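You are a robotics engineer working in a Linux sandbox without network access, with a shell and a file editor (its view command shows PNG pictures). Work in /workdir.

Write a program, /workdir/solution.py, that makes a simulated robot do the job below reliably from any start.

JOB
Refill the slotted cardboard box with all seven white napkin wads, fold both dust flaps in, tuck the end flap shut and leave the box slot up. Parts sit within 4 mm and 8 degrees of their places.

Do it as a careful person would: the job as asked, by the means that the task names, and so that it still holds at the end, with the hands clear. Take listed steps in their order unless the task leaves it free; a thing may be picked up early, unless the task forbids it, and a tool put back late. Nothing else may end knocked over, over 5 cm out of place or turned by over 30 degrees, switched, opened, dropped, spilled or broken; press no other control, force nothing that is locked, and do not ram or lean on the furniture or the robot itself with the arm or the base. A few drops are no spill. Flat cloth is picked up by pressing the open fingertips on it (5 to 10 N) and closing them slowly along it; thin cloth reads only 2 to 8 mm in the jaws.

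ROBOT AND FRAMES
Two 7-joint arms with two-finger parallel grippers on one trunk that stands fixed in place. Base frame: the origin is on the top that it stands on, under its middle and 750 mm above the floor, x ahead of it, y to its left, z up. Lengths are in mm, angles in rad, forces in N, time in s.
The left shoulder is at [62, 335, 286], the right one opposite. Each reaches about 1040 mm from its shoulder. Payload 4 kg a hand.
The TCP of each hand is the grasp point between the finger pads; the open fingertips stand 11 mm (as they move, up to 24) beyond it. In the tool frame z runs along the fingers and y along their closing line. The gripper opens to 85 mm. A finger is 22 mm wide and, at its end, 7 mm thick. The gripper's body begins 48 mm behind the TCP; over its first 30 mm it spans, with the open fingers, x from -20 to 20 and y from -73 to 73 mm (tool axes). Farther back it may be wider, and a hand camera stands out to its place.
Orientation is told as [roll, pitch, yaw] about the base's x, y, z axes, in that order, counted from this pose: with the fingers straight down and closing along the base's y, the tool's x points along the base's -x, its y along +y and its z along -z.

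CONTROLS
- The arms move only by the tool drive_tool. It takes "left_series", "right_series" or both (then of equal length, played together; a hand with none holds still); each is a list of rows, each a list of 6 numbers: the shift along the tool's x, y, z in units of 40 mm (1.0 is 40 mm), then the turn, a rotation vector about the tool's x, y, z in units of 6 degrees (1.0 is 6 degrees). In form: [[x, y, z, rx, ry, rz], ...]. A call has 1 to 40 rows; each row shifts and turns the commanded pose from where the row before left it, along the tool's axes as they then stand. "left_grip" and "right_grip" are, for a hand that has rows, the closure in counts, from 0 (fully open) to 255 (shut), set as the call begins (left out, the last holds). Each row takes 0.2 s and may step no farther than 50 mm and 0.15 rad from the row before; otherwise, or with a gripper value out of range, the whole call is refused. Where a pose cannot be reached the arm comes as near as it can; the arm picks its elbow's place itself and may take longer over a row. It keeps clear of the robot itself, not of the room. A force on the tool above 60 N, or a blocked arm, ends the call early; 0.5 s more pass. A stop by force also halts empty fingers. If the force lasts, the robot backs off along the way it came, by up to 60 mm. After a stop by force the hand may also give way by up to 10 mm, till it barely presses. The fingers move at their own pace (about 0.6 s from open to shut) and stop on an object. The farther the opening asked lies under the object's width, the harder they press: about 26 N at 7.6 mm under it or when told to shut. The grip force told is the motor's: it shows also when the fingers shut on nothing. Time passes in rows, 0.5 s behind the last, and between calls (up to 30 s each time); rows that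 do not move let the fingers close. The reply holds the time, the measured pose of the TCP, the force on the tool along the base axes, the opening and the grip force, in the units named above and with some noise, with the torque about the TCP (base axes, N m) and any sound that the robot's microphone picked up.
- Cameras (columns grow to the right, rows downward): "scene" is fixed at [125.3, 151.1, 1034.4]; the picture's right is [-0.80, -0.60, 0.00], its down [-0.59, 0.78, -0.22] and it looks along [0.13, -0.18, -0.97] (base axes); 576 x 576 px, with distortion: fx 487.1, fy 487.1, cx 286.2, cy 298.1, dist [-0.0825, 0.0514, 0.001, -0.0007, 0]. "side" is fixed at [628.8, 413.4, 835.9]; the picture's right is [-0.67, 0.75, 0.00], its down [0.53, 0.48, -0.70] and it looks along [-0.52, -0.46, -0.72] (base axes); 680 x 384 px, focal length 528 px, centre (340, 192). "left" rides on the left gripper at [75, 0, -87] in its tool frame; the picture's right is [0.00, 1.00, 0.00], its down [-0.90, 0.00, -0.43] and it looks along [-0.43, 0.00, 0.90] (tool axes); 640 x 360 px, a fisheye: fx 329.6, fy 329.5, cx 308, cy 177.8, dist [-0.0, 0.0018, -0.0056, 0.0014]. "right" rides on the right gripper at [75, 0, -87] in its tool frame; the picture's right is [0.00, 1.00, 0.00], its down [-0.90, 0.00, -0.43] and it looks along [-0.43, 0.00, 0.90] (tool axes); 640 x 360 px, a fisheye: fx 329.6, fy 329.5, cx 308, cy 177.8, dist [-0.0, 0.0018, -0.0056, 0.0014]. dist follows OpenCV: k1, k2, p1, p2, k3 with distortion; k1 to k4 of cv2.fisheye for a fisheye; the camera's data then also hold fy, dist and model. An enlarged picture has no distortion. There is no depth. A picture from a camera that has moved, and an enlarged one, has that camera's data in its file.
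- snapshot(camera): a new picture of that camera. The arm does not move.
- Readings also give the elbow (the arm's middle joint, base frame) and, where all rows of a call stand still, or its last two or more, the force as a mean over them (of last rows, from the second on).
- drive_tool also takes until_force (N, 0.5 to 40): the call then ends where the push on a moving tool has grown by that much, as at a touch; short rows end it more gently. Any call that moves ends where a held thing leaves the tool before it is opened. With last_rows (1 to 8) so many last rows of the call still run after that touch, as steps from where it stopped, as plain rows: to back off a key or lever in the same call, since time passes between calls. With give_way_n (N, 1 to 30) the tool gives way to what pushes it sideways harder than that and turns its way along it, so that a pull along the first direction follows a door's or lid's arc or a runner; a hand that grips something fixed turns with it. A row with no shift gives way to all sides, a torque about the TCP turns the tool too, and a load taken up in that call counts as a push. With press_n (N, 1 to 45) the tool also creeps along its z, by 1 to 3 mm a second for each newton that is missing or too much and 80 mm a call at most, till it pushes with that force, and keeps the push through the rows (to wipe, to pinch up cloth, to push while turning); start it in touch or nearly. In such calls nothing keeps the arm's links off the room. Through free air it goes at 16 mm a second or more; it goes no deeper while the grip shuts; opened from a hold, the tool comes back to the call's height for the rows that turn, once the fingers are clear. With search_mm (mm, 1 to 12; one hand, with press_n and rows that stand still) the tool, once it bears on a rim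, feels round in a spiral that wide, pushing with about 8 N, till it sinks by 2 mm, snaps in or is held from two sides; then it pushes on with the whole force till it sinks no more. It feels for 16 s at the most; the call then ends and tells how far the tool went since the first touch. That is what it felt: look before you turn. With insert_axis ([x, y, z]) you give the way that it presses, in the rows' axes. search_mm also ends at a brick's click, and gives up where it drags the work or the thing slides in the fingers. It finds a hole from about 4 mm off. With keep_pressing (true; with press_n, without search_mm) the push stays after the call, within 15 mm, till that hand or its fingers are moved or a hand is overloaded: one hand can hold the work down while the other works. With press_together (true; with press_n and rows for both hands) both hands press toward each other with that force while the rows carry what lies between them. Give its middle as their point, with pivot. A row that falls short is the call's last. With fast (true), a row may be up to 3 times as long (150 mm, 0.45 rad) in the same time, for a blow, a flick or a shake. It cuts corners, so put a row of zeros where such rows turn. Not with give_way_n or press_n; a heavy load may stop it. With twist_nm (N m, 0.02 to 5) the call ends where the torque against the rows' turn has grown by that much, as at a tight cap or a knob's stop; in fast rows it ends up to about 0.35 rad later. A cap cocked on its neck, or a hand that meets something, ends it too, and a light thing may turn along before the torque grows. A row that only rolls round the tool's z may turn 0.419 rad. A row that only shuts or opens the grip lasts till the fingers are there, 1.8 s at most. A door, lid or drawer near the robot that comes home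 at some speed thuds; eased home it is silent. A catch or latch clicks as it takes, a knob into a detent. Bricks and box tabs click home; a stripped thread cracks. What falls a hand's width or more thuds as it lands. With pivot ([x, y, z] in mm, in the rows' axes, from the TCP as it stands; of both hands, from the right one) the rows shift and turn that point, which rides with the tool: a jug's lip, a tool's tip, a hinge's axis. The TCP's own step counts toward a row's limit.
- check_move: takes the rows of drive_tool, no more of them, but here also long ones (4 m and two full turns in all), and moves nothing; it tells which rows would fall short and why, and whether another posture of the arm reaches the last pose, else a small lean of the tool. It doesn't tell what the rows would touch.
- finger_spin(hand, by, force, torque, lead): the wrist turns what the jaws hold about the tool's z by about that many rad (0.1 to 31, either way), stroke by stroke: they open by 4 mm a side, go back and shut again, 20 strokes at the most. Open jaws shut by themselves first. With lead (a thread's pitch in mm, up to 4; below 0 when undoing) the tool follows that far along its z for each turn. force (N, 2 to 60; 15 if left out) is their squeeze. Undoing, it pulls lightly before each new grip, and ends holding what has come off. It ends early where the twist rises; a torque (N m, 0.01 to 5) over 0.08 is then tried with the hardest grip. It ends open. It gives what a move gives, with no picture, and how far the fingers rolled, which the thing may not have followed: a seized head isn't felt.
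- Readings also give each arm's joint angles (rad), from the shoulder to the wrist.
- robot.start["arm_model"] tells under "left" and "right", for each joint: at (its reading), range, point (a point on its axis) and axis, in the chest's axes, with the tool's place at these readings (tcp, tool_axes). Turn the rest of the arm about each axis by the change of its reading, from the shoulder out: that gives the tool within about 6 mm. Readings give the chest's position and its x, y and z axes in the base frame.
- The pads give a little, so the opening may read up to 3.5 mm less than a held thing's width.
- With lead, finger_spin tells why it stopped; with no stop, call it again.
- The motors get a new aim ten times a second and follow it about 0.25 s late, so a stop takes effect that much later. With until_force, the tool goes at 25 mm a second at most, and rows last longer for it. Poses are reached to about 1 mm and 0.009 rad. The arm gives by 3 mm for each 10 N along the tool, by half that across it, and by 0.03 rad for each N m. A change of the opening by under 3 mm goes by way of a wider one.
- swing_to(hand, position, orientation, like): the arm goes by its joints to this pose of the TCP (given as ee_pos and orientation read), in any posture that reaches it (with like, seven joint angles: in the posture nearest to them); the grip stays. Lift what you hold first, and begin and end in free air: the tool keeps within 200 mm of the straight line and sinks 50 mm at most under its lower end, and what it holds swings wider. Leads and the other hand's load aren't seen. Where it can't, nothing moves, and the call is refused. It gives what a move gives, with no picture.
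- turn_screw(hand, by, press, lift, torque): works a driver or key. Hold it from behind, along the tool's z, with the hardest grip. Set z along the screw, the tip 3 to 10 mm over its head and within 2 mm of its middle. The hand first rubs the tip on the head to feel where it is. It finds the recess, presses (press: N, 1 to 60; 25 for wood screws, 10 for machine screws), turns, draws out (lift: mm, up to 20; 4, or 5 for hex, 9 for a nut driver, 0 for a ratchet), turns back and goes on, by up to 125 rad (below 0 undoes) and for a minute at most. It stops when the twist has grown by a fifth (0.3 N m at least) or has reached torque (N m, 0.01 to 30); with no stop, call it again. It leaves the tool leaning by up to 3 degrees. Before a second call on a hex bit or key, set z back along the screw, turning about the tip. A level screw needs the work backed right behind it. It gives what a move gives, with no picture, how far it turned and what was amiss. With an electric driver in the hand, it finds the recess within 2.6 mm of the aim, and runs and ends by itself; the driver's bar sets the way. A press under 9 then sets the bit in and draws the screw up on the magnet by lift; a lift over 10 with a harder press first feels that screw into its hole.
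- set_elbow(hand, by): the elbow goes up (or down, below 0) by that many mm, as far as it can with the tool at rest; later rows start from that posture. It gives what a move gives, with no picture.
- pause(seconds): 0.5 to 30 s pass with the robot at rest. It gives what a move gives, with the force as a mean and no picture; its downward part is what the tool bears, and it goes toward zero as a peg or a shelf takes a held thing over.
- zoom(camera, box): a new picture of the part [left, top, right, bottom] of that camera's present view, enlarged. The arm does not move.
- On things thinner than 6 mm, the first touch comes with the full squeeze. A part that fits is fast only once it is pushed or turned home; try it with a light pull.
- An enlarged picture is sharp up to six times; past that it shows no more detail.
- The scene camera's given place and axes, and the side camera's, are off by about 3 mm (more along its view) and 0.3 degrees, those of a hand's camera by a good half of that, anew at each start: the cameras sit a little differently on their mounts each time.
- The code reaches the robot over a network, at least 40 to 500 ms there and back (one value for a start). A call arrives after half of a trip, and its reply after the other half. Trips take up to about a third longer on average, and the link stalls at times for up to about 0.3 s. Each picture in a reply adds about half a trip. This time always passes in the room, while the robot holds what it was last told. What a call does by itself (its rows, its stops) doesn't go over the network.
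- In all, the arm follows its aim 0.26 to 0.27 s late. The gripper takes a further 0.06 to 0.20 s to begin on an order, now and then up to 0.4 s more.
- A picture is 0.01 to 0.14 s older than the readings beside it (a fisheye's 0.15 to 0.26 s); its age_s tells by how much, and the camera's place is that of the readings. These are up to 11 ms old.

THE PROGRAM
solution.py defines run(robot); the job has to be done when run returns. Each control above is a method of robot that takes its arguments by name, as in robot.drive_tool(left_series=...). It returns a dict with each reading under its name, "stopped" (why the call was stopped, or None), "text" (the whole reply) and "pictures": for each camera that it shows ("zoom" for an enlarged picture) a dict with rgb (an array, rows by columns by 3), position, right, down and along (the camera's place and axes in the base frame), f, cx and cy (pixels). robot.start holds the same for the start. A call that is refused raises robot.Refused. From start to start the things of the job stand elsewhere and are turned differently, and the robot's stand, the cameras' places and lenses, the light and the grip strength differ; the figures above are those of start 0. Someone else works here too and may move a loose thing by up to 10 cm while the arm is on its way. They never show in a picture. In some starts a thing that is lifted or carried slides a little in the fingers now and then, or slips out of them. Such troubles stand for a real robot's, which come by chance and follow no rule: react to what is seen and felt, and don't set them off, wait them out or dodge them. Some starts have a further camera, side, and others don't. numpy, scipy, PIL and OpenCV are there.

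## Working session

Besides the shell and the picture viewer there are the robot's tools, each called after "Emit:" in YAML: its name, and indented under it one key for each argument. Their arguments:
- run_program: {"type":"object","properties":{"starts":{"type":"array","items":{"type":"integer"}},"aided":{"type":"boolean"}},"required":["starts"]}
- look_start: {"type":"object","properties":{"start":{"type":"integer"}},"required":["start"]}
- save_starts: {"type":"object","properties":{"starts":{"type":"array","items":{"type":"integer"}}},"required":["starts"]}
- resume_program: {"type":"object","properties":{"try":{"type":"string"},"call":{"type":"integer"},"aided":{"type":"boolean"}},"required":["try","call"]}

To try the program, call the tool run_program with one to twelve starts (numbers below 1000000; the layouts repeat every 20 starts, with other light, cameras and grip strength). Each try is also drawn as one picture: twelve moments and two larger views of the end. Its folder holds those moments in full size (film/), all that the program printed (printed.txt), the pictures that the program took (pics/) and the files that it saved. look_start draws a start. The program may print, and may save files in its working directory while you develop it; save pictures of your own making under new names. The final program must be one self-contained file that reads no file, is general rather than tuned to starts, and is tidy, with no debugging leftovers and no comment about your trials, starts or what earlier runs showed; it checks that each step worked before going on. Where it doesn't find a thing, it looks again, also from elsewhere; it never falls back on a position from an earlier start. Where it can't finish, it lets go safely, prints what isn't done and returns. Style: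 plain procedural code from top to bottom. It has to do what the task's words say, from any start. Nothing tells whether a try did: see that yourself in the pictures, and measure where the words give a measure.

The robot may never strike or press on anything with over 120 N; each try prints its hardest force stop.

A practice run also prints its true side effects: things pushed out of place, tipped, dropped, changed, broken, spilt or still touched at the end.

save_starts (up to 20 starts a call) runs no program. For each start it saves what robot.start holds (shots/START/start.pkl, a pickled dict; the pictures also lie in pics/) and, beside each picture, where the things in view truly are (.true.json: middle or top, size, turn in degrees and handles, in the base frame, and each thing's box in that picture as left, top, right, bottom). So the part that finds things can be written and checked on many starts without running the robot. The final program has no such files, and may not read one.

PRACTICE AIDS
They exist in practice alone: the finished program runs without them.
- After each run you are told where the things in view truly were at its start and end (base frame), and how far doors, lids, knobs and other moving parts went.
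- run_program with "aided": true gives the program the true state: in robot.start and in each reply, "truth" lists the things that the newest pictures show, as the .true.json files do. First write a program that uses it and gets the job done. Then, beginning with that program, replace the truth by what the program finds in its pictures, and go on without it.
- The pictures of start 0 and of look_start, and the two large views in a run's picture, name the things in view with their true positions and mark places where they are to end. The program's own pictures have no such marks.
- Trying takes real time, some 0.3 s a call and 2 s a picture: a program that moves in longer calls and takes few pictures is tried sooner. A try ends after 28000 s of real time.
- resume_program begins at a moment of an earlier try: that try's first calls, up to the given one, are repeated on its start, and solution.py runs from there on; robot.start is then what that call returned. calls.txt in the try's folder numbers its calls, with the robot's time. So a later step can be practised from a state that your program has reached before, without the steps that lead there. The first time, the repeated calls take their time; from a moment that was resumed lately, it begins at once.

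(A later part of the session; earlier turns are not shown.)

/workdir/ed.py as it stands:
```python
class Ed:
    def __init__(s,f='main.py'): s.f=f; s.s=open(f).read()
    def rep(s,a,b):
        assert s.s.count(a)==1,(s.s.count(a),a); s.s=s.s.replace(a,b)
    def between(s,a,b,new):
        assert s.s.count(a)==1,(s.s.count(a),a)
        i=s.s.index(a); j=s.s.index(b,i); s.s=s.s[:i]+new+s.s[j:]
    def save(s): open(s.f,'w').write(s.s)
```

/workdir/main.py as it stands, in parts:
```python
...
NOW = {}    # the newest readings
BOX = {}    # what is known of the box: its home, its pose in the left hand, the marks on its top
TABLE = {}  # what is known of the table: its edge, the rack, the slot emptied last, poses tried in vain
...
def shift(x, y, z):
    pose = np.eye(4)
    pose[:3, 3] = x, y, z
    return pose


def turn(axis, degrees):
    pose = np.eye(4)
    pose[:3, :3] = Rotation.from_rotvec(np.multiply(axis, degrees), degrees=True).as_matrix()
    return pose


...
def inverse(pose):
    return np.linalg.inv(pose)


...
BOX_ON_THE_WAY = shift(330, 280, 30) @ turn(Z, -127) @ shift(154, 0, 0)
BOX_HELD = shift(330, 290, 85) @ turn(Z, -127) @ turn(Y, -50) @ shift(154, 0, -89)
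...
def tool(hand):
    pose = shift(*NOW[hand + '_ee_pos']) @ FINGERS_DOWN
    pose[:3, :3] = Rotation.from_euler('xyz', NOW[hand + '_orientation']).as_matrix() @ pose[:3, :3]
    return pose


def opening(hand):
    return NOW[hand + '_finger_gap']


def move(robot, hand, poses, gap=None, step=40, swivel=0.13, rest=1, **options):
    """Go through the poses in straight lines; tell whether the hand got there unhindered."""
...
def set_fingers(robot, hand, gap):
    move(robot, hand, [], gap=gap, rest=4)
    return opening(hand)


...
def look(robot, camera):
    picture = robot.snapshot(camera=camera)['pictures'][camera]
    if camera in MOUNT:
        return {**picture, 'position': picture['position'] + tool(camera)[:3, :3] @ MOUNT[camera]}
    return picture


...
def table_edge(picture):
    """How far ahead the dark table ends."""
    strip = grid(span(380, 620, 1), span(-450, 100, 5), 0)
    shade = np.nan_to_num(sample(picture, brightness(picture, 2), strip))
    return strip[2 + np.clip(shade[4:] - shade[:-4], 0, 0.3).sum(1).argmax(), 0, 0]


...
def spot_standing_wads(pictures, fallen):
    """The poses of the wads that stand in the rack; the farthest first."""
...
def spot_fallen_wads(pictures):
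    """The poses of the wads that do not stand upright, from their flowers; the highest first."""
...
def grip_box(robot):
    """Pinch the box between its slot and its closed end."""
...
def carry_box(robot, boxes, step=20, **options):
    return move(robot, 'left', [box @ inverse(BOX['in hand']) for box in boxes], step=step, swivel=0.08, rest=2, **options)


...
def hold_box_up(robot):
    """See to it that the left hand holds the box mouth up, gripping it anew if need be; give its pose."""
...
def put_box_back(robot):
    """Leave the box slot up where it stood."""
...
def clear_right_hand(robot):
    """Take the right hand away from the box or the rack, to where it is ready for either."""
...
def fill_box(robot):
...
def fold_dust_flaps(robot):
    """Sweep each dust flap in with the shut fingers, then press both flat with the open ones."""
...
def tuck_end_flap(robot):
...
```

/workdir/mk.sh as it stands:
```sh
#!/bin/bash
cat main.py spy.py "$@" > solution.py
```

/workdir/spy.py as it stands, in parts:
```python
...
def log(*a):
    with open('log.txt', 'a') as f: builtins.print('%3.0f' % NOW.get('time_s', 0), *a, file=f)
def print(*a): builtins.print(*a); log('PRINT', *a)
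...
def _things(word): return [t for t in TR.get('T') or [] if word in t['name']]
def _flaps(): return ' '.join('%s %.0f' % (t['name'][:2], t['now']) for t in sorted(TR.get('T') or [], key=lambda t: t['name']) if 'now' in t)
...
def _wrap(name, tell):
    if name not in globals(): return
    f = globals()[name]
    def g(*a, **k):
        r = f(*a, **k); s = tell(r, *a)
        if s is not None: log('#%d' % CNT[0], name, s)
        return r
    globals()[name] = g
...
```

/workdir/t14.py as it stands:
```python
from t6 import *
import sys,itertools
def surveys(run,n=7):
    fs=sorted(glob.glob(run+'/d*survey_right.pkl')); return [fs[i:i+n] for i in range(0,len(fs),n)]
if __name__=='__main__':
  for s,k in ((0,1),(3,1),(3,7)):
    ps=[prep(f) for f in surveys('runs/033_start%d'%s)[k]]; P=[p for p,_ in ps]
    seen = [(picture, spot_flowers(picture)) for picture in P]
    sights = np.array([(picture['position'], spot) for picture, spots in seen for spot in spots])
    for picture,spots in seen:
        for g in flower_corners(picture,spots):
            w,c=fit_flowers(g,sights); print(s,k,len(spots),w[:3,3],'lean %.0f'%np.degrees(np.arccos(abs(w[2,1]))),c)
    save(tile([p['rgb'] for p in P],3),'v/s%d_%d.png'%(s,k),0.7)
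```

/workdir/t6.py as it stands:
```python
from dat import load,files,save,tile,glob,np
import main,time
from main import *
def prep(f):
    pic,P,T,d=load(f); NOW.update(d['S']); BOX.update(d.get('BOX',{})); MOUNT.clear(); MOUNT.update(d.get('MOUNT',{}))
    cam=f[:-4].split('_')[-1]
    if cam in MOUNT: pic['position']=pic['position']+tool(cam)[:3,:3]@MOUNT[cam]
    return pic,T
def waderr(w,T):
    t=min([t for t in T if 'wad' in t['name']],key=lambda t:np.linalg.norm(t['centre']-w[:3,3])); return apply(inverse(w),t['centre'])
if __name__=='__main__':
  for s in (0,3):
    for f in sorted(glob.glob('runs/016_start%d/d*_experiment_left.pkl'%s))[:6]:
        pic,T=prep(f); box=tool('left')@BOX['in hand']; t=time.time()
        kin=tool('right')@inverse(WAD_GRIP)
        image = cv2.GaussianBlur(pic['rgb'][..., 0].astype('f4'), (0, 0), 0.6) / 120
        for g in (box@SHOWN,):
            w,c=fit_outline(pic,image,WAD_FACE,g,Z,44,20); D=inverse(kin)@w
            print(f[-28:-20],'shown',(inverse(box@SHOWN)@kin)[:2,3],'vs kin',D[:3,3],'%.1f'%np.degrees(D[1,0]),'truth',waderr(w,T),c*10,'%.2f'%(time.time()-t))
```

```bash
cd /workdir && cat > t17.py <<'EOF'
from t14 import *
from multiprocessing import Pool
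import warnings; warnings.simplefilter('error')
def one(fs):
    ps=[prep(f) for f in fs]; P=[p for p,_ in ps]; T=[t for _,tt in ps for t in (tt or []) if 'wad' in t['name']]
    t0=time.process_time()
    TABLE['edge']=table_edge(max(P,key=lambda p:p['position'][0]))
    fl=spot_fallen_wads(P); st=spot_standing_wads(P,fl); t0=time.process_time()-t0
    out=[t for t in T if t['centre'][1]<190 or t['centre'][2]<50]
    isl=lambda t:(abs(t['centre'][2]-61)>15 or abs(t['tilt']-90)>15)
    key=lambda t:tuple(np.round(t['centre']).astype(int).tolist())
    loose={key(t) for t in out if isl(t)}; up={key(t) for t in out if not isl(t)}
    miss=[l for l in loose if not any(np.linalg.norm(w[:3,3]-l)<12 for w in fl)]; ghost=[w[:3,3].round() for w in fl if not any(np.linalg.norm(w[:3,3]-l)<12 for l in loose)]
    m2=[l for l in up if not any(np.linalg.norm(w[:3,3]-l)<30 for w in st)]; g2=[w[:3,3].round() for w in st if not any(np.linalg.norm(w[:3,3]-l)<30 for l in up)]
    return fs[0][5:20],len(fl),miss,ghost,'standing',m2,g2,round(t0)
if __name__=='__main__':
    S=[s for r in sorted(glob.glob('runs/%s_*'%sys.argv[1])) for s in surveys(r,7)]
    O=Pool(2).map(one,S)
    for o in O:
        if o[2] or o[3] or o[5] or o[6]: print(*o)
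    print(len(O),max(o[-1] for o in O))
EOF
OMP_NUM_THREADS=1 OPENBLAS_NUM_THREADS=1 python t17.py '03[5679]'
```

```text
Exception ignored in: <_io.FileIO name='runs/035_start0/d027_survey_right.pkl' mode='rb' closefd=True>
Traceback (most recent call last):
  File "/workdir/dat.py", line 7, in load
    d=pickle.load(open(f,'rb')); pic=list(d['pictures'].values())[0]
ResourceWarning: unclosed file <_io.BufferedReader name='runs/035_start0/d027_survey_right.pkl'>
Exception ignored in: <_io.FileIO name='runs/035_start1/d225_survey_right.pkl' mode='rb' closefd=True>
Traceback (most recent call last):
  File "/workdir/dat.py", line 7, in load
    d=pickle.load(open(f,'rb')); pic=list(d['pictures'].values())[0]
ResourceWarning: unclosed file <_io.BufferedReader name='runs/035_start1/d225_survey_right.pkl'>
Exception ignored in: <_io.FileIO name='runs/035_start0/d029_survey_right.pkl' mode='rb' closefd=True>
Traceback (most recent call last):
  File "/workdir/dat.py", line 7, in load
    d=pickle.load(open(f,'rb')); pic=list(d['pictures'].values())[0]
ResourceWarning: unclosed file <_io.BufferedReader name='runs/035_start0/d029_survey_right.pkl'>
Exception ignored in: <_io.FileIO name='runs/035_start1/d227_survey_right.pkl' mode='rb' closefd=True>
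Traceback (most recent call last):
  File "/workdir/dat.py", line 7, in load
    d=pickle.load(open(f,'rb')); pic=list(d['pictures'].values())[0]
ResourceWarning: unclosed file <_io.BufferedReader name='runs/035_start1/d227_survey_right.pkl'>
Exception ignored in: <_io.FileIO name='runs/035_start0/d031_survey_right.pkl' mode='rb' closefd=True>
Traceback (most recent call last):
  File "/workdir/dat.py", line 7, in load
    d=pickle.load(open(f,'rb')); pic=list(d['pictures'].values())[0]
ResourceWarning: unclosed file <_io.BufferedReader name='runs/035_start0/d031_survey_right.pkl'>
Exception ignored in: <_io.FileIO name='runs/035_start1/d229_survey_right.pkl' mode='rb' closefd=True>
Traceback (most recent call last):
  File "/workdir/dat.py", line 7, in load
    d=pickle.load(open(f,'rb')); pic=list(d['pictures'].values())[0]
ResourceWarning: unclosed file <_io.BufferedReader name='runs/035_start1/d229_survey_right.pkl'>
Exception ignored in: <_io.FileIO name='runs/035_start0/d033_survey_right.pkl' mode='rb' closefd=True>
Traceback (most recent call last):
  File "/workdir/dat.py", line 7, in load
    d=pickle.load(open(f,'rb')); pic=list(d['pictures'].values())[0]
ResourceWarning: unclosed file <_io.BufferedReader name='runs/035_start0/d033_survey_right.pkl'>
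Exception ignored in: <_io.FileIO name='runs/035_start1/d231_survey_right.pkl' mode='rb' closefd=True>
Traceback (most recent call last):
  File "/workdir/dat.py", line 7, in load
    d=pickle.load(open(f,'rb')); pic=list(d['pictures'].values())[0]
ResourceWarning: unclosed file <_io.BufferedReader name='runs/035_start1/d231_survey_right.pkl'>
Exception ignored in: <_io.FileIO name='runs/035_start0/d035_survey_right.pkl' mode='rb' closefd=True>
Traceback (most recent call last):
  File "/workdir/dat.py", line 7, in load
    d=pickle.load(open(f,'rb')); pic=list(d['pictures'].values())[0]
ResourceWarning: unclosed file <_io.BufferedReader name='runs/035_start0/d035_survey_right.pkl'>
Exception ignored in: <_io.FileIO name='runs/035_start1/d233_survey_right.pkl' mode='rb' closefd=True>
Traceback (most recent call last):
  File "/workdir/dat.py", line 7, in load
    d=pickle.load(open(f,'rb')); pic=list(d['pictures'].values())[0]
ResourceWarning: unclosed file <_io.BufferedReader name='runs/035_start1/d233_survey_right.pkl'>
Exception ignored in: <_io.FileIO name='runs/035_start0/d037_survey_right.pkl' mode='rb' closefd=True>
Traceback (most recent call last):
  File "/workdir/dat.py", line 7, in load
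    d=pickle.load(open(f,'rb')); pic=list(d['pictures'].values())[0]
ResourceWarning: unclosed file <_io.BufferedReader name='runs/035_start0/d037_survey_right.pkl'>
Exception ignored in: <_io.FileIO name='runs/035_start1/d235_survey_right.pkl' mode='rb' closefd=True>
Traceback (most recent call last):
  File "/workdir/dat.py", line 7, in load
    d=pickle.load(open(f,'rb')); pic=list(d['pictures'].values())[0]
ResourceWarning: unclosed file <_io.BufferedReader name='runs/035_start1/d235_survey_right.pkl'>
Exception ignored in: <_io.FileIO name='runs/035_start0/d039_survey_right.pkl' mode='rb' closefd=True>
Traceback (most recent call last):
  File "/workdir/dat.py", line 7, in load
    d=pickle.load(open(f,'rb')); pic=list(d['pictures'].values())[0]
ResourceWarning: unclosed file <_io.BufferedReader name='runs/035_start0/d039_survey_right.pkl'>
Exception ignored in: <_io.FileIO name='runs/035_start1/d237_survey_right.pkl' mode='rb' closefd=True>
Traceback (most recent call last):
  File "/workdir/dat.py", line 7, in load
    d=pickle.load(open(f,'rb')); pic=list(d['pictures'].values())[0]
ResourceWarning: unclosed file <_io.BufferedReader name='runs/035_start1/d237_survey_right.pkl'>
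Exception ignored in: <_io.FileIO name='runs/035_start1/d252_survey_right.pkl' mode='rb' closefd=True>
Traceback (most recent call last):
  File "/workdir/dat.py", line 7, in load
    d=pickle.load(open(f,'rb')); pic=list(d['pictures'].values())[0]
ResourceWarning: unclosed file <_io.BufferedReader name='runs/035_start1/d252_survey_right.pkl'>
Exception ignored in: <_io.FileIO name='runs/035_start1/d254_survey_right.pkl' mode='rb' closefd=True>
Traceback (most recent call last):
  File "/workdir/dat.py", line 7, in load
    d=pickle.load(open(f,'rb')); pic=list(d['pictures'].values())[0]
ResourceWarning: unclosed file <_io.BufferedReader name='runs/035_start1/d254_survey_right.pkl'>
Exception ignored in: <_io.FileIO name='runs/035_start1/d256_survey_right.pkl' mode='rb' closefd=True>
Traceback (most recent call last):
  File "/workdir/dat.py", line 7, in load
    d=pickle.load(open(f,'rb')); pic=list(d['pictures'].values())[0]
ResourceWarning: unclosed file <_io.BufferedReader name='runs/035_start1/d256_survey_right.pkl'>
Exception ignored in: <_io.FileIO name='runs/035_start1/d258_survey_right.pkl' mode='rb' closefd=True>
Traceback (most recent call last):
  File "/workdir/dat.py", line 7, in load
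    d=pickle.load(open(f,'rb')); pic=list(d['pictures'].values())[0]
ResourceWarning: unclosed file <_io.BufferedReader name='runs/035_start1/d258_survey_right.pkl'>
Exception ignored in: <_io.FileIO name='runs/035_start1/d260_survey_right.pkl' mode='rb' closefd=True>
Traceback (most recent call last):
  File "/workdir/dat.py", line 7, in load
    d=pickle.load(open(f,'rb')); pic=list(d['pictures'].values())[0]
ResourceWarning: unclosed file <_io.BufferedReader name='runs/035_start1/d260_survey_right.pkl'>
Exception ignored in: <_io.FileIO name='runs/035_start1/d262_survey_right.pkl' mode='rb' closefd=True>
Traceback (most recent call last):
  File "/workdir/dat.py", line 7, in load
    d=pickle.load(open(f,'rb')); pic=list(d['pictures'].values())[0]
ResourceWarning: unclosed file <_io.BufferedReader name='runs/035_start1/d262_survey_right.pkl'>
Exception ignored in: <_io.FileIO name='runs/035_start1/d264_survey_right.pkl' mode='rb' closefd=True>
Traceback (most recent call last):
  File "/workdir/dat.py", line 7, in load
    d=pickle.load(open(f,'rb')); pic=list(d['pictures'].values())[0]
ResourceWarning: unclosed file <_io.BufferedReader name='runs/035_start1/d264_survey_right.pkl'>
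Exception ignored in: <_io.FileIO name='runs/035_start0/d055_survey_right.pkl' mode='rb' closefd=True>
Traceback (most recent call last):
  File "/workdir/dat.py", line 7, in load
    d=pickle.load(open(f,'rb')); pic=list(d['pictures'].values())[0]
ResourceWarning: unclosed file <_io.BufferedReader name='runs/035_start0/d055_survey_right.pkl'>
Exception ignored in: <_io.FileIO name='runs/035_start0/d057_survey_right.pkl' mode='rb' closefd=True>
Traceback (most recent call last):
  File "/workdir/dat.py", line 7, in load
    d=pickle.load(open(f,'rb')); pic=list(d['pictures'].values())[0]
ResourceWarning: unclosed file <_io.BufferedReader name='runs/035_start0/d057_survey_right.pkl'>
Exception ignored in: <_io.FileIO name='runs/035_start0/d059_survey_right.pkl' mode='rb' closefd=True>
Traceback (most recent call last):
  File "/workdir/dat.py", line 7, in load
    d=pickle.load(open(f,'rb')); pic=list(d['pictures'].values())[0]
ResourceWarning: unclosed file <_io.BufferedReader name='runs/035_start0/d059_survey_right.pkl'>
Exception ignored in: <_io.FileIO name='runs/035_start0/d061_survey_right.pkl' mode='rb' closefd=True>
Traceback (most recent call last):
  File "/workdir/dat.py", line 7, in load
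    d=pickle.load(open(f,'rb')); pic=list(d['pictures'].values())[0]
ResourceWarning: unclosed file <_io.BufferedReader name='runs/035_start0/d061_survey_right.pkl'>
Exception ignored in: <_io.FileIO name='runs/035_start0/d063_survey_right.pkl' mode='rb' closefd=True>
Traceback (most recent call last):
  File "/workdir/dat.py", line 7, in load
    d=pickle.load(open(f,'rb')); pic=list(d['pictures'].values())[0]
ResourceWarning: unclosed file <_io.BufferedReader name='runs/035_start0/d063_survey_right.pkl'>
Exception ignored in: <_io.FileIO name='runs/035_start0/d065_survey_right.pkl' mode='rb' closefd=True>
Traceback (most recent call last):
  File "/workdir/dat.py", line 7, in load
    d=pickle.load(open(f,'rb')); pic=list(d['pictures'].values())[0]
ResourceWarning: unclosed file <_io.BufferedReader name='runs/035_start0/d065_survey_right.pkl'>
Exception ignored in: <_io.FileIO name='runs/035_start0/d067_survey_right.pkl' mode='rb' closefd=True>
Traceback (most recent call last):
  File "/workdir/dat.py", line 7, in load
    d=pickle.load(open(f,'rb')); pic=list(d['pictures'].values())[0]
ResourceWarning: unclosed file <_io.BufferedReader name='runs/035_start0/d067_survey_right.pkl'>
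Exception ignored in: <_io.FileIO name='runs/035_start1/d279_survey_right.pkl' mode='rb' closefd=True>
Traceback (most recent call last):
  File "/workdir/dat.py", line 7, in load
    d=pickle.load(open(f,'rb')); pic=list(d['pictures'].values())[0]
ResourceWarning: unclosed file <_io.BufferedReader name='runs/035_start1/d279_survey_right.pkl'>
Exception ignored in: <_io.FileIO name='runs/035_start1/d281_survey_right.pkl' mode='rb' closefd=True>
Traceback (most recent call last):
  File "/workdir/dat.py", line 7, in load
    d=pickle.load(open(f,'rb')); pic=list(d['pictures'].values())[0]
ResourceWarning: unclosed file <_io.BufferedReader name='runs/035_start1/d281_survey_right.pkl'>
Exception ignored in: <_io.FileIO name='runs/035_start1/d283_survey_right.pkl' mode='rb' closefd=True>
Traceback (most recent call last):
  File "/workdir/dat.py", line 7, in load
    d=pickle.load(open(f,'rb')); pic=list(d['pictures'].values())[0]
ResourceWarning: unclosed file <_io.BufferedReader name='runs/035_start1/d283_survey_right.pkl'>
Exception ignored in: <_io.FileIO name='runs/035_start1/d285_survey_right.pkl' mode='rb' closefd=True>
Traceback (most recent call last):
  File "/workdir/dat.py", line 7, in load
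    d=pickle.load(open(f,'rb')); pic=list(d['pictures'].values())[0]
ResourceWarning: unclosed file <_io.BufferedReader name='runs/035_start1/d285_survey_right.pkl'>
Exception ignored in: <_io.FileIO name='runs/035_start1/d287_survey_right.pkl' mode='rb' closefd=True>
Traceback (most recent call last):
  File "/workdir/dat.py", line 7, in load
    d=pickle.load(open(f,'rb')); pic=list(d['pictures'].values())[0]
ResourceWarning: unclosed file <_io.BufferedReader name='runs/035_start1/d287_survey_right.pkl'>
Exception ignored in: <_io.FileIO name='runs/035_start1/d289_survey_right.pkl' mode='rb' closefd=True>
Traceback (most recent call last):
  File "/workdir/dat.py", line 7, in load
    d=pickle.load(open(f,'rb')); pic=list(d['pictures'].values())[0]
ResourceWarning: unclosed file <_io.BufferedReader name='runs/035_start1/d289_survey_right.pkl'>
Exception ignored in: <_io.FileIO name='runs/035_start1/d291_survey_right.pkl' mode='rb' closefd=True>
Traceback (most recent call last):
  File "/workdir/dat.py", line 7, in load
    d=pickle.load(open(f,'rb')); pic=list(d['pictures'].values())[0]
ResourceWarning: unclosed file <_io.BufferedReader name='runs/035_start1/d291_survey_right.pkl'>
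Exception ignored in: <_io.FileIO name='runs/035_start0/d180_survey_right.pkl' mode='rb' closefd=True>
Traceback (most recent call last):
  File "/workdir/dat.py", line 7, in load
    d=pickle.load(open(f,'rb')); pic=list(d['pictures'].values())[0]
ResourceWarning: unclosed file <_io.BufferedReader name='runs/035_start0/d180_survey_right.pkl'>
Exception ignored in: <_io.FileIO name='runs/035_start0/d182_survey_right.pkl' mode='rb' closefd=True>
Traceback (most recent call last):
  File "/workdir/dat.py", line 7, in load
    d=pickle.load(open(f,'rb')); pic=list(d['pictures'].values())[0]
ResourceWarning: unclosed file <_io.BufferedReader name='runs/035_start0/d182_survey_right.pkl'>
Exception ignored in: <_io.FileIO name='runs/035_start0/d184_survey_right.pkl' mode='rb' closefd=True>
Traceback (most recent call last):
  File "/workdir/dat.py", line 7, in load
    d=pickle.load(open(f,'rb')); pic=list(d['pictures'].values())[0]
ResourceWarning: unclosed file <_io.BufferedReader name='runs/035_start0/d184_survey_right.pkl'>
Exception ignored in: <_io.FileIO name='runs/035_start0/d186_survey_right.pkl' mode='rb' closefd=True>
Traceback (most recent call last):
  File "/workdir/dat.py", line 7, in load
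    d=pickle.load(open(f,'rb')); pic=list(d['pictures'].values())[0]
ResourceWarning: unclosed file <_io.BufferedReader name='runs/035_start0/d186_survey_right.pkl'>
Exception ignored in: <_io.FileIO name='runs/035_start0/d188_survey_right.pkl' mode='rb' closefd=True>
Traceback (most recent call last):
  File "/workdir/dat.py", line 7, in load
    d=pickle.load(open(f,'rb')); pic=list(d['pictures'].values())[0]
ResourceWarning: unclosed file <_io.BufferedReader name='runs/035_start0/d188_survey_right.pkl'>
Exception ignored in: <_io.FileIO name='runs/035_start0/d190_survey_right.pkl' mode='rb' closefd=True>
Traceback (most recent call last):
  File "/workdir/dat.py", line 7, in load
    d=pickle.load(open(f,'rb')); pic=list(d['pictures'].values())[0]
ResourceWarning: unclosed file <_io.BufferedReader name='runs/035_start0/d190_survey_right.pkl'>
Exception ignored in: <_io.FileIO name='runs/035_start0/d192_survey_right.pkl' mode='rb' closefd=True>
Traceback (most recent call last):
  File "/workdir/dat.py", line 7, in load
    d=pickle.load(open(f,'rb')); pic=list(d['pictures'].values())[0]
ResourceWarning: unclosed file <_io.BufferedReader name='runs/035_start0/d192_survey_right.pkl'>
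Exception ignored in: <_io.FileIO name='runs/035_start1/d299_survey_right.pkl' mode='rb' closefd=True>
Traceback (most recent call last):
  File "/workdir/dat.py", line 7, in load
    d=pickle.load(open(f,'rb')); pic=list(d['pictures'].values())[0]
ResourceWarning: unclosed file <_io.BufferedReader name='runs/035_start1/d299_survey_right.pkl'>
Exception ignored in: <_io.FileIO name='runs/035_start1/d301_survey_right.pkl' mode='rb' closefd=True>
Traceback (most recent call last):
< truncated lines 218-3528 >
...7, in load
    d=pickle.load(open(f,'rb')); pic=list(d['pictures'].values())[0]
ResourceWarning: unclosed file <_io.BufferedReader name='runs/039_start45/d258_survey_right.pkl'>
Exception ignored in: <_io.FileIO name='runs/039_start45/d260_survey_right.pkl' mode='rb' closefd=True>
Traceback (most recent call last):
  File "/workdir/dat.py", line 7, in load
    d=pickle.load(open(f,'rb')); pic=list(d['pictures'].values())[0]
ResourceWarning: unclosed file <_io.BufferedReader name='runs/039_start45/d260_survey_right.pkl'>
Exception ignored in: <_io.FileIO name='runs/039_start45/d268_survey_right.pkl' mode='rb' closefd=True>
Traceback (most recent call last):
  File "/workdir/dat.py", line 7, in load
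    d=pickle.load(open(f,'rb')); pic=list(d['pictures'].values())[0]
ResourceWarning: unclosed file <_io.BufferedReader name='runs/039_start45/d268_survey_right.pkl'>
Exception ignored in: <_io.FileIO name='runs/039_start45/d270_survey_right.pkl' mode='rb' closefd=True>
Traceback (most recent call last):
  File "/workdir/dat.py", line 7, in load
    d=pickle.load(open(f,'rb')); pic=list(d['pictures'].values())[0]
ResourceWarning: unclosed file <_io.BufferedReader name='runs/039_start45/d270_survey_right.pkl'>
Exception ignored in: <_io.FileIO name='runs/039_start45/d272_survey_right.pkl' mode='rb' closefd=True>
Traceback (most recent call last):
  File "/workdir/dat.py", line 7, in load
    d=pickle.load(open(f,'rb')); pic=list(d['pictures'].values())[0]
ResourceWarning: unclosed file <_io.BufferedReader name='runs/039_start45/d272_survey_right.pkl'>
Exception ignored in: <_io.FileIO name='runs/039_start45/d274_survey_right.pkl' mode='rb' closefd=True>
Traceback (most recent call last):
  File "/workdir/dat.py", line 7, in load
    d=pickle.load(open(f,'rb')); pic=list(d['pictures'].values())[0]
ResourceWarning: unclosed file <_io.BufferedReader name='runs/039_start45/d274_survey_right.pkl'>
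Exception ignored in: <_io.FileIO name='runs/039_start45/d276_survey_right.pkl' mode='rb' closefd=True>
Traceback (most recent call last):
  File "/workdir/dat.py", line 7, in load
    d=pickle.load(open(f,'rb')); pic=list(d['pictures'].values())[0]
ResourceWarning: unclosed file <_io.BufferedReader name='runs/039_start45/d276_survey_right.pkl'>
Exception ignored in: <_io.FileIO name='runs/039_start45/d278_survey_right.pkl' mode='rb' closefd=True>
Traceback (most recent call last):
  File "/workdir/dat.py", line 7, in load
    d=pickle.load(open(f,'rb')); pic=list(d['pictures'].values())[0]
ResourceWarning: unclosed file <_io.BufferedReader name='runs/039_start45/d278_survey_right.pkl'>
Exception ignored in: <_io.FileIO name='runs/039_start45/d280_survey_right.pkl' mode='rb' closefd=True>
Traceback (most recent call last):
  File "/workdir/dat.py", line 7, in load
    d=pickle.load(open(f,'rb')); pic=list(d['pictures'].values())[0]
ResourceWarning: unclosed file <_io.BufferedReader name='runs/039_start45/d280_survey_right.pkl'>
Exception ignored in: <_io.FileIO name='runs/039_start45/d288_survey_right.pkl' mode='rb' closefd=True>
Traceback (most recent call last):
  File "/workdir/dat.py", line 7, in load
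    d=pickle.load(open(f,'rb')); pic=list(d['pictures'].values())[0]
ResourceWarning: unclosed file <_io.BufferedReader name='runs/039_start45/d288_survey_right.pkl'>
Exception ignored in: <_io.FileIO name='runs/039_start45/d290_survey_right.pkl' mode='rb' closefd=True>
Traceback (most recent call last):
  File "/workdir/dat.py", line 7, in load
    d=pickle.load(open(f,'rb')); pic=list(d['pictures'].values())[0]
ResourceWarning: unclosed file <_io.BufferedReader name='runs/039_start45/d290_survey_right.pkl'>
Exception ignored in: <_io.FileIO name='runs/039_start45/d292_survey_right.pkl' mode='rb' closefd=True>
Traceback (most recent call last):
  File "/workdir/dat.py", line 7, in load
    d=pickle.load(open(f,'rb')); pic=list(d['pictures'].values())[0]
ResourceWarning: unclosed file <_io.BufferedReader name='runs/039_start45/d292_survey_right.pkl'>
Exception ignored in: <_io.FileIO name='runs/039_start45/d294_survey_right.pkl' mode='rb' closefd=True>
Traceback (most recent call last):
  File "/workdir/dat.py", line 7, in load
    d=pickle.load(open(f,'rb')); pic=list(d['pictures'].values())[0]
ResourceWarning: unclosed file <_io.BufferedReader name='runs/039_start45/d294_survey_right.pkl'>
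Exception ignored in: <_io.FileIO name='runs/039_start45/d296_survey_right.pkl' mode='rb' closefd=True>
Traceback (most recent call last):
  File "/workdir/dat.py", line 7, in load
    d=pickle.load(open(f,'rb')); pic=list(d['pictures'].values())[0]
ResourceWarning: unclosed file <_io.BufferedReader name='runs/039_start45/d296_survey_right.pkl'>
Exception ignored in: <_io.FileIO name='runs/039_start45/d298_survey_right.pkl' mode='rb' closefd=True>
Traceback (most recent call last):
  File "/workdir/dat.py", line 7, in load
    d=pickle.load(open(f,'rb')); pic=list(d['pictures'].values())[0]
ResourceWarning: unclosed file <_io.BufferedReader name='runs/039_start45/d298_survey_right.pkl'>
Exception ignored in: <_io.FileIO name='runs/039_start45/d300_survey_right.pkl' mode='rb' closefd=True>
Traceback (most recent call last):
  File "/workdir/dat.py", line 7, in load
    d=pickle.load(open(f,'rb')); pic=list(d['pictures'].values())[0]
ResourceWarning: unclosed file <_io.BufferedReader name='runs/039_start45/d300_survey_right.pkl'>
Exception ignored in: <_io.FileIO name='runs/039_start45/d308_survey_right.pkl' mode='rb' closefd=True>
Traceback (most recent call last):
  File "/workdir/dat.py", line 7, in load
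    d=pickle.load(open(f,'rb')); pic=list(d['pictures'].values())[0]
ResourceWarning: unclosed file <_io.BufferedReader name='runs/039_start45/d308_survey_right.pkl'>
Exception ignored in: <_io.FileIO name='runs/039_start45/d310_survey_right.pkl' mode='rb' closefd=True>
Traceback (most recent call last):
  File "/workdir/dat.py", line 7, in load
    d=pickle.load(open(f,'rb')); pic=list(d['pictures'].values())[0]
ResourceWarning: unclosed file <_io.BufferedReader name='runs/039_start45/d310_survey_right.pkl'>
Exception ignored in: <_io.FileIO name='runs/039_start45/d312_survey_right.pkl' mode='rb' closefd=True>
Traceback (most recent call last):
  File "/workdir/dat.py", line 7, in load
    d=pickle.load(open(f,'rb')); pic=list(d['pictures'].values())[0]
ResourceWarning: unclosed file <_io.BufferedReader name='runs/039_start45/d312_survey_right.pkl'>
Exception ignored in: <_io.FileIO name='runs/039_start45/d314_survey_right.pkl' mode='rb' closefd=True>
Traceback (most recent call last):
  File "/workdir/dat.py", line 7, in load
    d=pickle.load(open(f,'rb')); pic=list(d['pictures'].values())[0]
ResourceWarning: unclosed file <_io.BufferedReader name='runs/039_start45/d314_survey_right.pkl'>
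Exception ignored in: <_io.FileIO name='runs/039_start45/d316_survey_right.pkl' mode='rb' closefd=True>
Traceback (most recent call last):
  File "/workdir/dat.py", line 7, in load
    d=pickle.load(open(f,'rb')); pic=list(d['pictures'].values())[0]
ResourceWarning: unclosed file <_io.BufferedReader name='runs/039_start45/d316_survey_right.pkl'>
Exception ignored in: <_io.FileIO name='runs/039_start45/d318_survey_right.pkl' mode='rb' closefd=True>
Traceback (most recent call last):
  File "/workdir/dat.py", line 7, in load
    d=pickle.load(open(f,'rb')); pic=list(d['pictures'].values())[0]
ResourceWarning: unclosed file <_io.BufferedReader name='runs/039_start45/d318_survey_right.pkl'>
Exception ignored in: <_io.FileIO name='runs/039_start45/d320_survey_right.pkl' mode='rb' closefd=True>
Traceback (most recent call last):
  File "/workdir/dat.py", line 7, in load
    d=pickle.load(open(f,'rb')); pic=list(d['pictures'].values())[0]
ResourceWarning: unclosed file <_io.BufferedReader name='runs/039_start45/d320_survey_right.pkl'>
Exception ignored in: <_io.FileIO name='runs/039_start45/d351_survey_right.pkl' mode='rb' closefd=True>
Traceback (most recent call last):
  File "/workdir/dat.py", line 7, in load
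    d=pickle.load(open(f,'rb')); pic=list(d['pictures'].values())[0]
ResourceWarning: unclosed file <_io.BufferedReader name='runs/039_start45/d351_survey_right.pkl'>
Exception ignored in: <_io.FileIO name='runs/039_start45/d353_survey_right.pkl' mode='rb' closefd=True>
Traceback (most recent call last):
  File "/workdir/dat.py", line 7, in load
    d=pickle.load(open(f,'rb')); pic=list(d['pictures'].values())[0]
ResourceWarning: unclosed file <_io.BufferedReader name='runs/039_start45/d353_survey_right.pkl'>
Exception ignored in: <_io.FileIO name='runs/039_start45/d355_survey_right.pkl' mode='rb' closefd=True>
Traceback (most recent call last):
  File "/workdir/dat.py", line 7, in load
    d=pickle.load(open(f,'rb')); pic=list(d['pictures'].values())[0]
ResourceWarning: unclosed file <_io.BufferedReader name='runs/039_start45/d355_survey_right.pkl'>
Exception ignored in: <_io.FileIO name='runs/039_start45/d357_survey_right.pkl' mode='rb' closefd=True>
Traceback (most recent call last):
  File "/workdir/dat.py", line 7, in load
    d=pickle.load(open(f,'rb')); pic=list(d['pictures'].values())[0]
ResourceWarning: unclosed file <_io.BufferedReader name='runs/039_start45/d357_survey_right.pkl'>
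Exception ignored in: <_io.FileIO name='runs/039_start45/d359_survey_right.pkl' mode='rb' closefd=True>
Traceback (most recent call last):
  File "/workdir/dat.py", line 7, in load
    d=pickle.load(open(f,'rb')); pic=list(d['pictures'].values())[0]
ResourceWarning: unclosed file <_io.BufferedReader name='runs/039_start45/d359_survey_right.pkl'>
Exception ignored in: <_io.FileIO name='runs/039_start45/d361_survey_right.pkl' mode='rb' closefd=True>
Traceback (most recent call last):
  File "/workdir/dat.py", line 7, in load
    d=pickle.load(open(f,'rb')); pic=list(d['pictures'].values())[0]
ResourceWarning: unclosed file <_io.BufferedReader name='runs/039_start45/d361_survey_right.pkl'>
Exception ignored in: <_io.FileIO name='runs/039_start45/d363_survey_right.pkl' mode='rb' closefd=True>
Traceback (most recent call last):
  File "/workdir/dat.py", line 7, in load
    d=pickle.load(open(f,'rb')); pic=list(d['pictures'].values())[0]
ResourceWarning: unclosed file <_io.BufferedReader name='runs/039_start45/d363_survey_right.pkl'>
Exception ignored in: <_io.FileIO name='runs/039_start45/d372_survey_right.pkl' mode='rb' closefd=True>
Traceback (most recent call last):
  File "/workdir/dat.py", line 7, in load
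    d=pickle.load(open(f,'rb')); pic=list(d['pictures'].values())[0]
ResourceWarning: unclosed file <_io.BufferedReader name='runs/039_start45/d372_survey_right.pkl'>
Exception ignored in: <_io.FileIO name='runs/039_start45/d374_survey_right.pkl' mode='rb' closefd=True>
Traceback (most recent call last):
  File "/workdir/dat.py", line 7, in load
    d=pickle.load(open(f,'rb')); pic=list(d['pictures'].values())[0]
ResourceWarning: unclosed file <_io.BufferedReader name='runs/039_start45/d374_survey_right.pkl'>
Exception ignored in: <_io.FileIO name='runs/039_start45/d376_survey_right.pkl' mode='rb' closefd=True>
Traceback (most recent call last):
  File "/workdir/dat.py", line 7, in load
    d=pickle.load(open(f,'rb')); pic=list(d['pictures'].values())[0]
ResourceWarning: unclosed file <_io.BufferedReader name='runs/039_start45/d376_survey_right.pkl'>
Exception ignored in: <_io.FileIO name='runs/039_start45/d378_survey_right.pkl' mode='rb' closefd=True>
Traceback (most recent call last):
  File "/workdir/dat.py", line 7, in load
    d=pickle.load(open(f,'rb')); pic=list(d['pictures'].values())[0]
ResourceWarning: unclosed file <_io.BufferedReader name='runs/039_start45/d378_survey_right.pkl'>
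Exception ignored in: <_io.FileIO name='runs/039_start45/d380_survey_right.pkl' mode='rb' closefd=True>
Traceback (most recent call last):
  File "/workdir/dat.py", line 7, in load
    d=pickle.load(open(f,'rb')); pic=list(d['pictures'].values())[0]
ResourceWarning: unclosed file <_io.BufferedReader name='runs/039_start45/d380_survey_right.pkl'>
Exception ignored in: <_io.FileIO name='runs/039_start45/d382_survey_right.pkl' mode='rb' closefd=True>
Traceback (most recent call last):
  File "/workdir/dat.py", line 7, in load
    d=pickle.load(open(f,'rb')); pic=list(d['pictures'].values())[0]
ResourceWarning: unclosed file <_io.BufferedReader name='runs/039_start45/d382_survey_right.pkl'>
Exception ignored in: <_io.FileIO name='runs/039_start45/d384_survey_right.pkl' mode='rb' closefd=True>
Traceback (most recent call last):
  File "/workdir/dat.py", line 7, in load
    d=pickle.load(open(f,'rb')); pic=list(d['pictures'].values())[0]
ResourceWarning: unclosed file <_io.BufferedReader name='runs/039_start45/d384_survey_right.pkl'>
multiprocessing.pool.RemoteTraceback: 
"""
Traceback (most recent call last):
  File "/workdir/t17.py", line 8, in one
    fl=spot_fallen_wads(P); st=spot_standing_wads(P,fl); t0=time.process_time()-t0
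  File "/workdir/main.py", line 508, in spot_fallen_wads
    fits = [fit_flowers(guess, np.vstack(views)) for sights in views for guess in flower_corners(sights)]
            ~~~~~~~~~~~^^^^^^^^^^^^^^^^^^^^^^^^^
  File "/workdir/main.py", line 498, in fit_flowers
    close = sights[np.linalg.norm(flower_misses(guess, sights), axis=1) < 25]
                                  ~~~~~~~~~~~~~^^^^^^^^^^^^^^^
  File "/workdir/main.py", line 489, in flower_misses
    hits = start + (through - start) * (4 * np.sign(start[:, 2:]) - start[:, 2:]) / (through - start)[:, 2:]
                   ~~~~~~~~~~~~~~~~~~~~~~~~~~~~~~~~~~~~~~~~~~~~~~~~~~~~~~~~~~~~~~~^~~~~~~~~~~~~~~~~~~~~~~~~~
RuntimeWarning: invalid value encountered in divide
"""

The above exception was the direct cause of the following exception:

Traceback (most recent call last):
  File "/workdir/t17.py", line 18, in <module>
    O=Pool(2).map(one,S)
RuntimeWarning: invalid value encountered in divide
Exception ignored in: <function Pool.__del__ at 0x7fac9678e3e0>
Traceback (most recent call last):
ResourceWarning: unclosed running multiprocessing pool <multiprocessing.pool.Pool state=RUN pool_size=2>
```

```bash
cd /workdir && cat > /tmp/e1.py <<'EOF'
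import sys; sys.path.insert(0,'/workdir')
from ed import Ed
e=Ed()
e.rep("    hits = start + (through - start) * (4 * np.sign(start[:, 2:]) - start[:, 2:]) / (through - start)[:, 2:]",
      "    hits = start + (through - start) * (abs(start[:, 2:]) - 4) / np.maximum(abs(through - start)[:, 2:], 1)")
e.save()
EOF
python /tmp/e1.py; sed -i "s/simplefilter('error')/simplefilter('error',RuntimeWarning)/" t17.py; OMP_NUM_THREADS=1 OPENBLAS_NUM_THREADS=1 python t17.py '03[5679]' 2>&1 | tail -30 | cut -c1-250
```

```text
035_start1/d299 0 [(489, 121, 4)] [] standing [] [] 2
035_start1/d377 0 [(412, -494, 4)] [] standing [] [] 2
035_start3/d082 0 [] [] standing [] [array([ 466., -106.,   61.])] 3
035_start3/d105 0 [] [] standing [(374, -179, 61)] [array([ 466., -112.,   61.])] 3
035_start3/d289 0 [] [] standing [] [array([468., -72.,  61.])] 3
036_start5/d211 1 [] [] standing [] [array([ 424., -116.,   61.])] 3
036_start5/d280 0 [] [] standing [(323, -447, 53)] [array([ 422., -118.,   61.]), array([ 330., -410.,   61.])] 3
037_start34/d02 0 [] [] standing [] [array([466., -64.,  61.])] 3
037_start39/d02 0 [] [] standing [] [array([464., -68.,  61.])] 3
039_start44/d05 0 [(398, -178, 85)] [] standing [] [array([ 408., -194.,   61.])] 3
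039_start44/d12 0 [(407, -177, 85)] [] standing [] [array([ 418., -170.,   61.])] 3
121 4
```

```bash
cd /workdir && cat > x8.py <<'EOF'
def _box(): return [(*np.round(t['centre']).astype(int).tolist(), round(t['yaw']), round(t.get('tilt', -1))) for t in _things('slotted')]
def _drop(robot, way, f):
    i = int(f); D = inverse(way[i]) @ way[i + 1]; r = Rotation.from_matrix(D[:3, :3]).as_rotvec(degrees=True)
    carry_box(robot, way[1:i + 1] + [way[i] @ shift(*(f - i) * D[:3, 3]) @ turn(r, f - i)])
    set_fingers(robot, 'left', 75); move(robot, 'left', [tool('left') @ shift(0, 0, -25)]); set_fingers(robot, 'left', 0)
    look(robot, 'scene'); log('DROP %.2f' % f, _box(), np.array(NOW['left_joint angles']), opening('left'), _flaps())
_wrap('spot_box', lambda r, *a: '%.2f %s' % (r[0], r[1][:2, 3] if r[1] is not None else None) if NOW['time_s'] > 100 else None)
def experiment(robot):
    NOW.update(robot.start)
    rng = np.random.default_rng(int(abs(robot.start['right_ee_pos'][0] * 10 + robot.start['left_ft_force'][0] * 1000)))
    box = grip_box(robot)
    _drop(robot, [box, box @ shift(-45, 60, 30), BOX_ON_THE_WAY, BOX_HELD], rng.uniform(2, 2.99))
    fill_box(robot); fold_dust_flaps(robot); tuck_end_flap(robot); clear_right_hand(robot)
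    for f in (rng.uniform(0.05, 0.6), rng.uniform(0.6, 2)):
        hold_box_up(robot)
        _drop(robot, [BOX_HELD, BOX_ON_THE_WAY, BOX['home'] @ shift(-45, 60, 30)], f)
        put_box_back(robot)
EOF
./mk.sh x8.py
```

```text
(no output)
```

Emit:
run_program:
  starts: [46,47,48]
  aided: true

```text
start 46: the program ran to its end; ended at 524 s after 234 calls; force stops 0; side effects: none; picture: runs/040_start46/film.png
truly, at the start (base frame, mm): slotted cardboard box middle [230.0, 30.0, 41.0], turned 88.0 degrees; white napkin wad middle [437.0, -290.0, 61.0], turned 85.0 degrees; white napkin wad middle [395.0, -287.0, 61.0], turned 85.0 degrees; white napkin wad middle [353.0, -283.0, 61.0], turned 85.0 degrees; white napkin wad middle [311.0, -280.0, 61.0], turned 85.0 degrees; white napkin wad middle [269.0, -276.0, 61.0], turned 85.0 degrees; white napkin wad middle [227.0, -272.0, 61.0], turned 85.0 degrees; white napkin wad middle [185.0, -269.0, 61.0], turned 85.0 degrees; front dust flap middle [294.0, -78.0, 39.0], turned to 111.0 degrees (shut 0.0, open 120.0); wooden peg rack middle [311.0, -280.0, 28.0], turned 85.0 degrees; tuck tab middle [224.0, -128.0, 46.0], turned to 45.0 degrees (shut 0.0, open 80.0); box end flap middle [226.0, -94.0, 20.0], turned to 61.4 degrees (shut 0.0, open 90.0); rear dust flap middle [159.0, -73.0, 39.0], turned to 111.1 degrees (shut 0.0, open 120.0)
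truly, at the end (base frame, mm): slotted cardboard box middle [280.0, 215.0, 41.0], turned 55.0 degrees; white napkin wad middle [284.0, 208.0, 57.0], turned -126.0 degrees; tuck tab middle [232.0, 148.0, 79.0], turned to 2.9 degrees (shut 0.0, open 80.0); box end flap middle [228.0, 141.0, 42.0], turned to 0.2 degrees (shut 0.0, open 90.0); wooden peg rack middle [300.0, -279.0, 28.0], turned 87.0 degrees
truly, parts that move: front dust flap turns from 0 (shut) to 120 (open) degrees: 111 at the start, 1.5 to 111 on the way, 1.6 at the end; tuck tab turns from 0 (shut) to 80 (open) degrees: 45 at the start, -24 to 45 on the way, 2.9 at the end; box end flap turns from 0 (shut) to 90 (open) degrees: 61.4 at the start, -0 to 75 on the way, 0.2 at the end; rear dust flap turns from 0 (shut) to 120 (open) degrees: 111.1 at the start, 0.7 to 111.1 on the way, 1.6 at the end

start 47: the program ran to its end; ended at 635 s after 285 calls; force stops 0; side effects: none; picture: runs/040_start47/film.png
truly, at the start (base frame, mm): slotted cardboard box middle [230.0, 80.0, 41.0], turned 88.0 degrees; white napkin wad middle [457.0, -179.0, 61.0], turned 97.0 degrees; white napkin wad middle [416.0, -184.0, 61.0], turned 97.0 degrees; white napkin wad middle [374.0, -189.0, 61.0], turned 97.0 degrees; white napkin wad middle [332.0, -193.0, 61.0], turned 97.0 degrees; white napkin wad middle [291.0, -198.0, 61.0], turned 97.0 degrees; white napkin wad middle [249.0, -203.0, 61.0], turned 97.0 degrees; white napkin wad middle [207.0, -208.0, 61.0], turned 97.0 degrees; wooden peg rack middle [332.0, -193.0, 28.0], turned 97.0 degrees; front dust flap middle [293.0, -28.0, 39.0], turned to 111.0 degrees (shut 0.0, open 120.0); tuck tab middle [224.0, -78.0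, 46.0], turned to 45.0 degrees (shut 0.0, open 80.0); box end flap middle [226.0, -44.0, 20.0], turned to 61.4 degrees (shut 0.0, open 90.0)
truly, at the end (base frame, mm): slotted cardboard box middle [230.0, 84.0, 41.0], turned 88.0 degrees; white napkin wad middle [233.0, 92.0, 57.0], turned -92.0 degrees; box end flap middle [227.0, -7.0, 42.0], turned to 0.0 degrees (shut 0.0, open 90.0); wooden peg rack middle [336.0, -193.0, 28.0], turned 97.0 degrees; artificial rose bunch middle [-107.0, 195.0, 129.0], turned 90.0 degrees; flower pot middle [-128.0, 172.0, 40.0], turned 102.0 degrees
truly, parts that move: front dust flap turns from 0 (shut) to 120 (open) degrees: 111 at the start, -0.4 to 111 on the way, 1.5 at the end; tuck tab turns from 0 (shut) to 80 (open) degrees: 45 at the start, -25.3 to 45 on the way, 3.1 at the end; box end flap turns from 0 (shut) to 90 (open) degrees: 61.4 at the start, -0 to 75 on the way, 0 at the end; rear dust flap turns from 0 (shut) to 120 (open) degrees: 111.1 at the start, 0.9 to 111.1 on the way, 1.7 at the end

start 48: the program ran to its end; ended at 502 s after 289 calls; force stops 0; side effects: none; picture: runs/040_start48/film.png
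truly, at the start (base frame, mm): slotted cardboard box middle [180.0, 80.0, 41.0], turned 88.0 degrees; white napkin wad middle [401.0, -240.0, 61.0], turned 80.0 degrees; white napkin wad middle [360.0, -233.0, 61.0], turned 80.0 degrees; white napkin wad middle [318.0, -226.0, 61.0], turned 80.0 degrees; white napkin wad middle [277.0, -219.0, 61.0], turned 80.0 degrees; white napkin wad middle [236.0, -212.0, 61.0], turned 80.0 degrees; white napkin wad middle [194.0, -205.0, 61.0], turned 80.0 degrees; white napkin wad middle [153.0, -198.0, 61.0], turned 80.0 degrees; wooden peg rack middle [277.0, -219.0, 28.0], turned 80.0 degrees; front dust flap middle [243.0, -28.0, 39.0], turned to 111.0 degrees (shut 0.0, open 120.0); tuck tab middle [174.0, -78.0, 46.0], turned to 45.0 degrees (shut 0.0, open 80.0)
truly, at the end (base frame, mm): slotted cardboard box middle [184.0, 80.0, 41.0], turned 88.0 degrees; white napkin wad middle [176.0, 77.0, 57.0], turned -93.0 degrees; wooden peg rack middle [296.0, -223.0, 28.0], turned 80.0 degrees; tuck tab middle [181.0, -2.0, 79.0], turned to 3.1 degrees (shut 0.0, open 80.0); box end flap middle [180.0, -10.0, 42.0], turned to -0.0 degrees (shut 0.0, open 90.0)
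truly, parts that move: front dust flap turns from 0 (shut) to 120 (open) degrees: 111 at the start, 0.8 to 111 on the way, 1.5 at the end; tuck tab turns from 0 (shut) to 80 (open) degrees: 45 at the start, -26.5 to 45 on the way, 3.1 at the end; box end flap turns from 0 (shut) to 90 (open) degrees: 61.4 at the start, -0 to 75 on the way, -0 at the end; rear dust flap turns from 0 (shut) to 120 (open) degrees: 111.1 at the start, -2.4 to 111.1 on the way, 1.5 at the end
```

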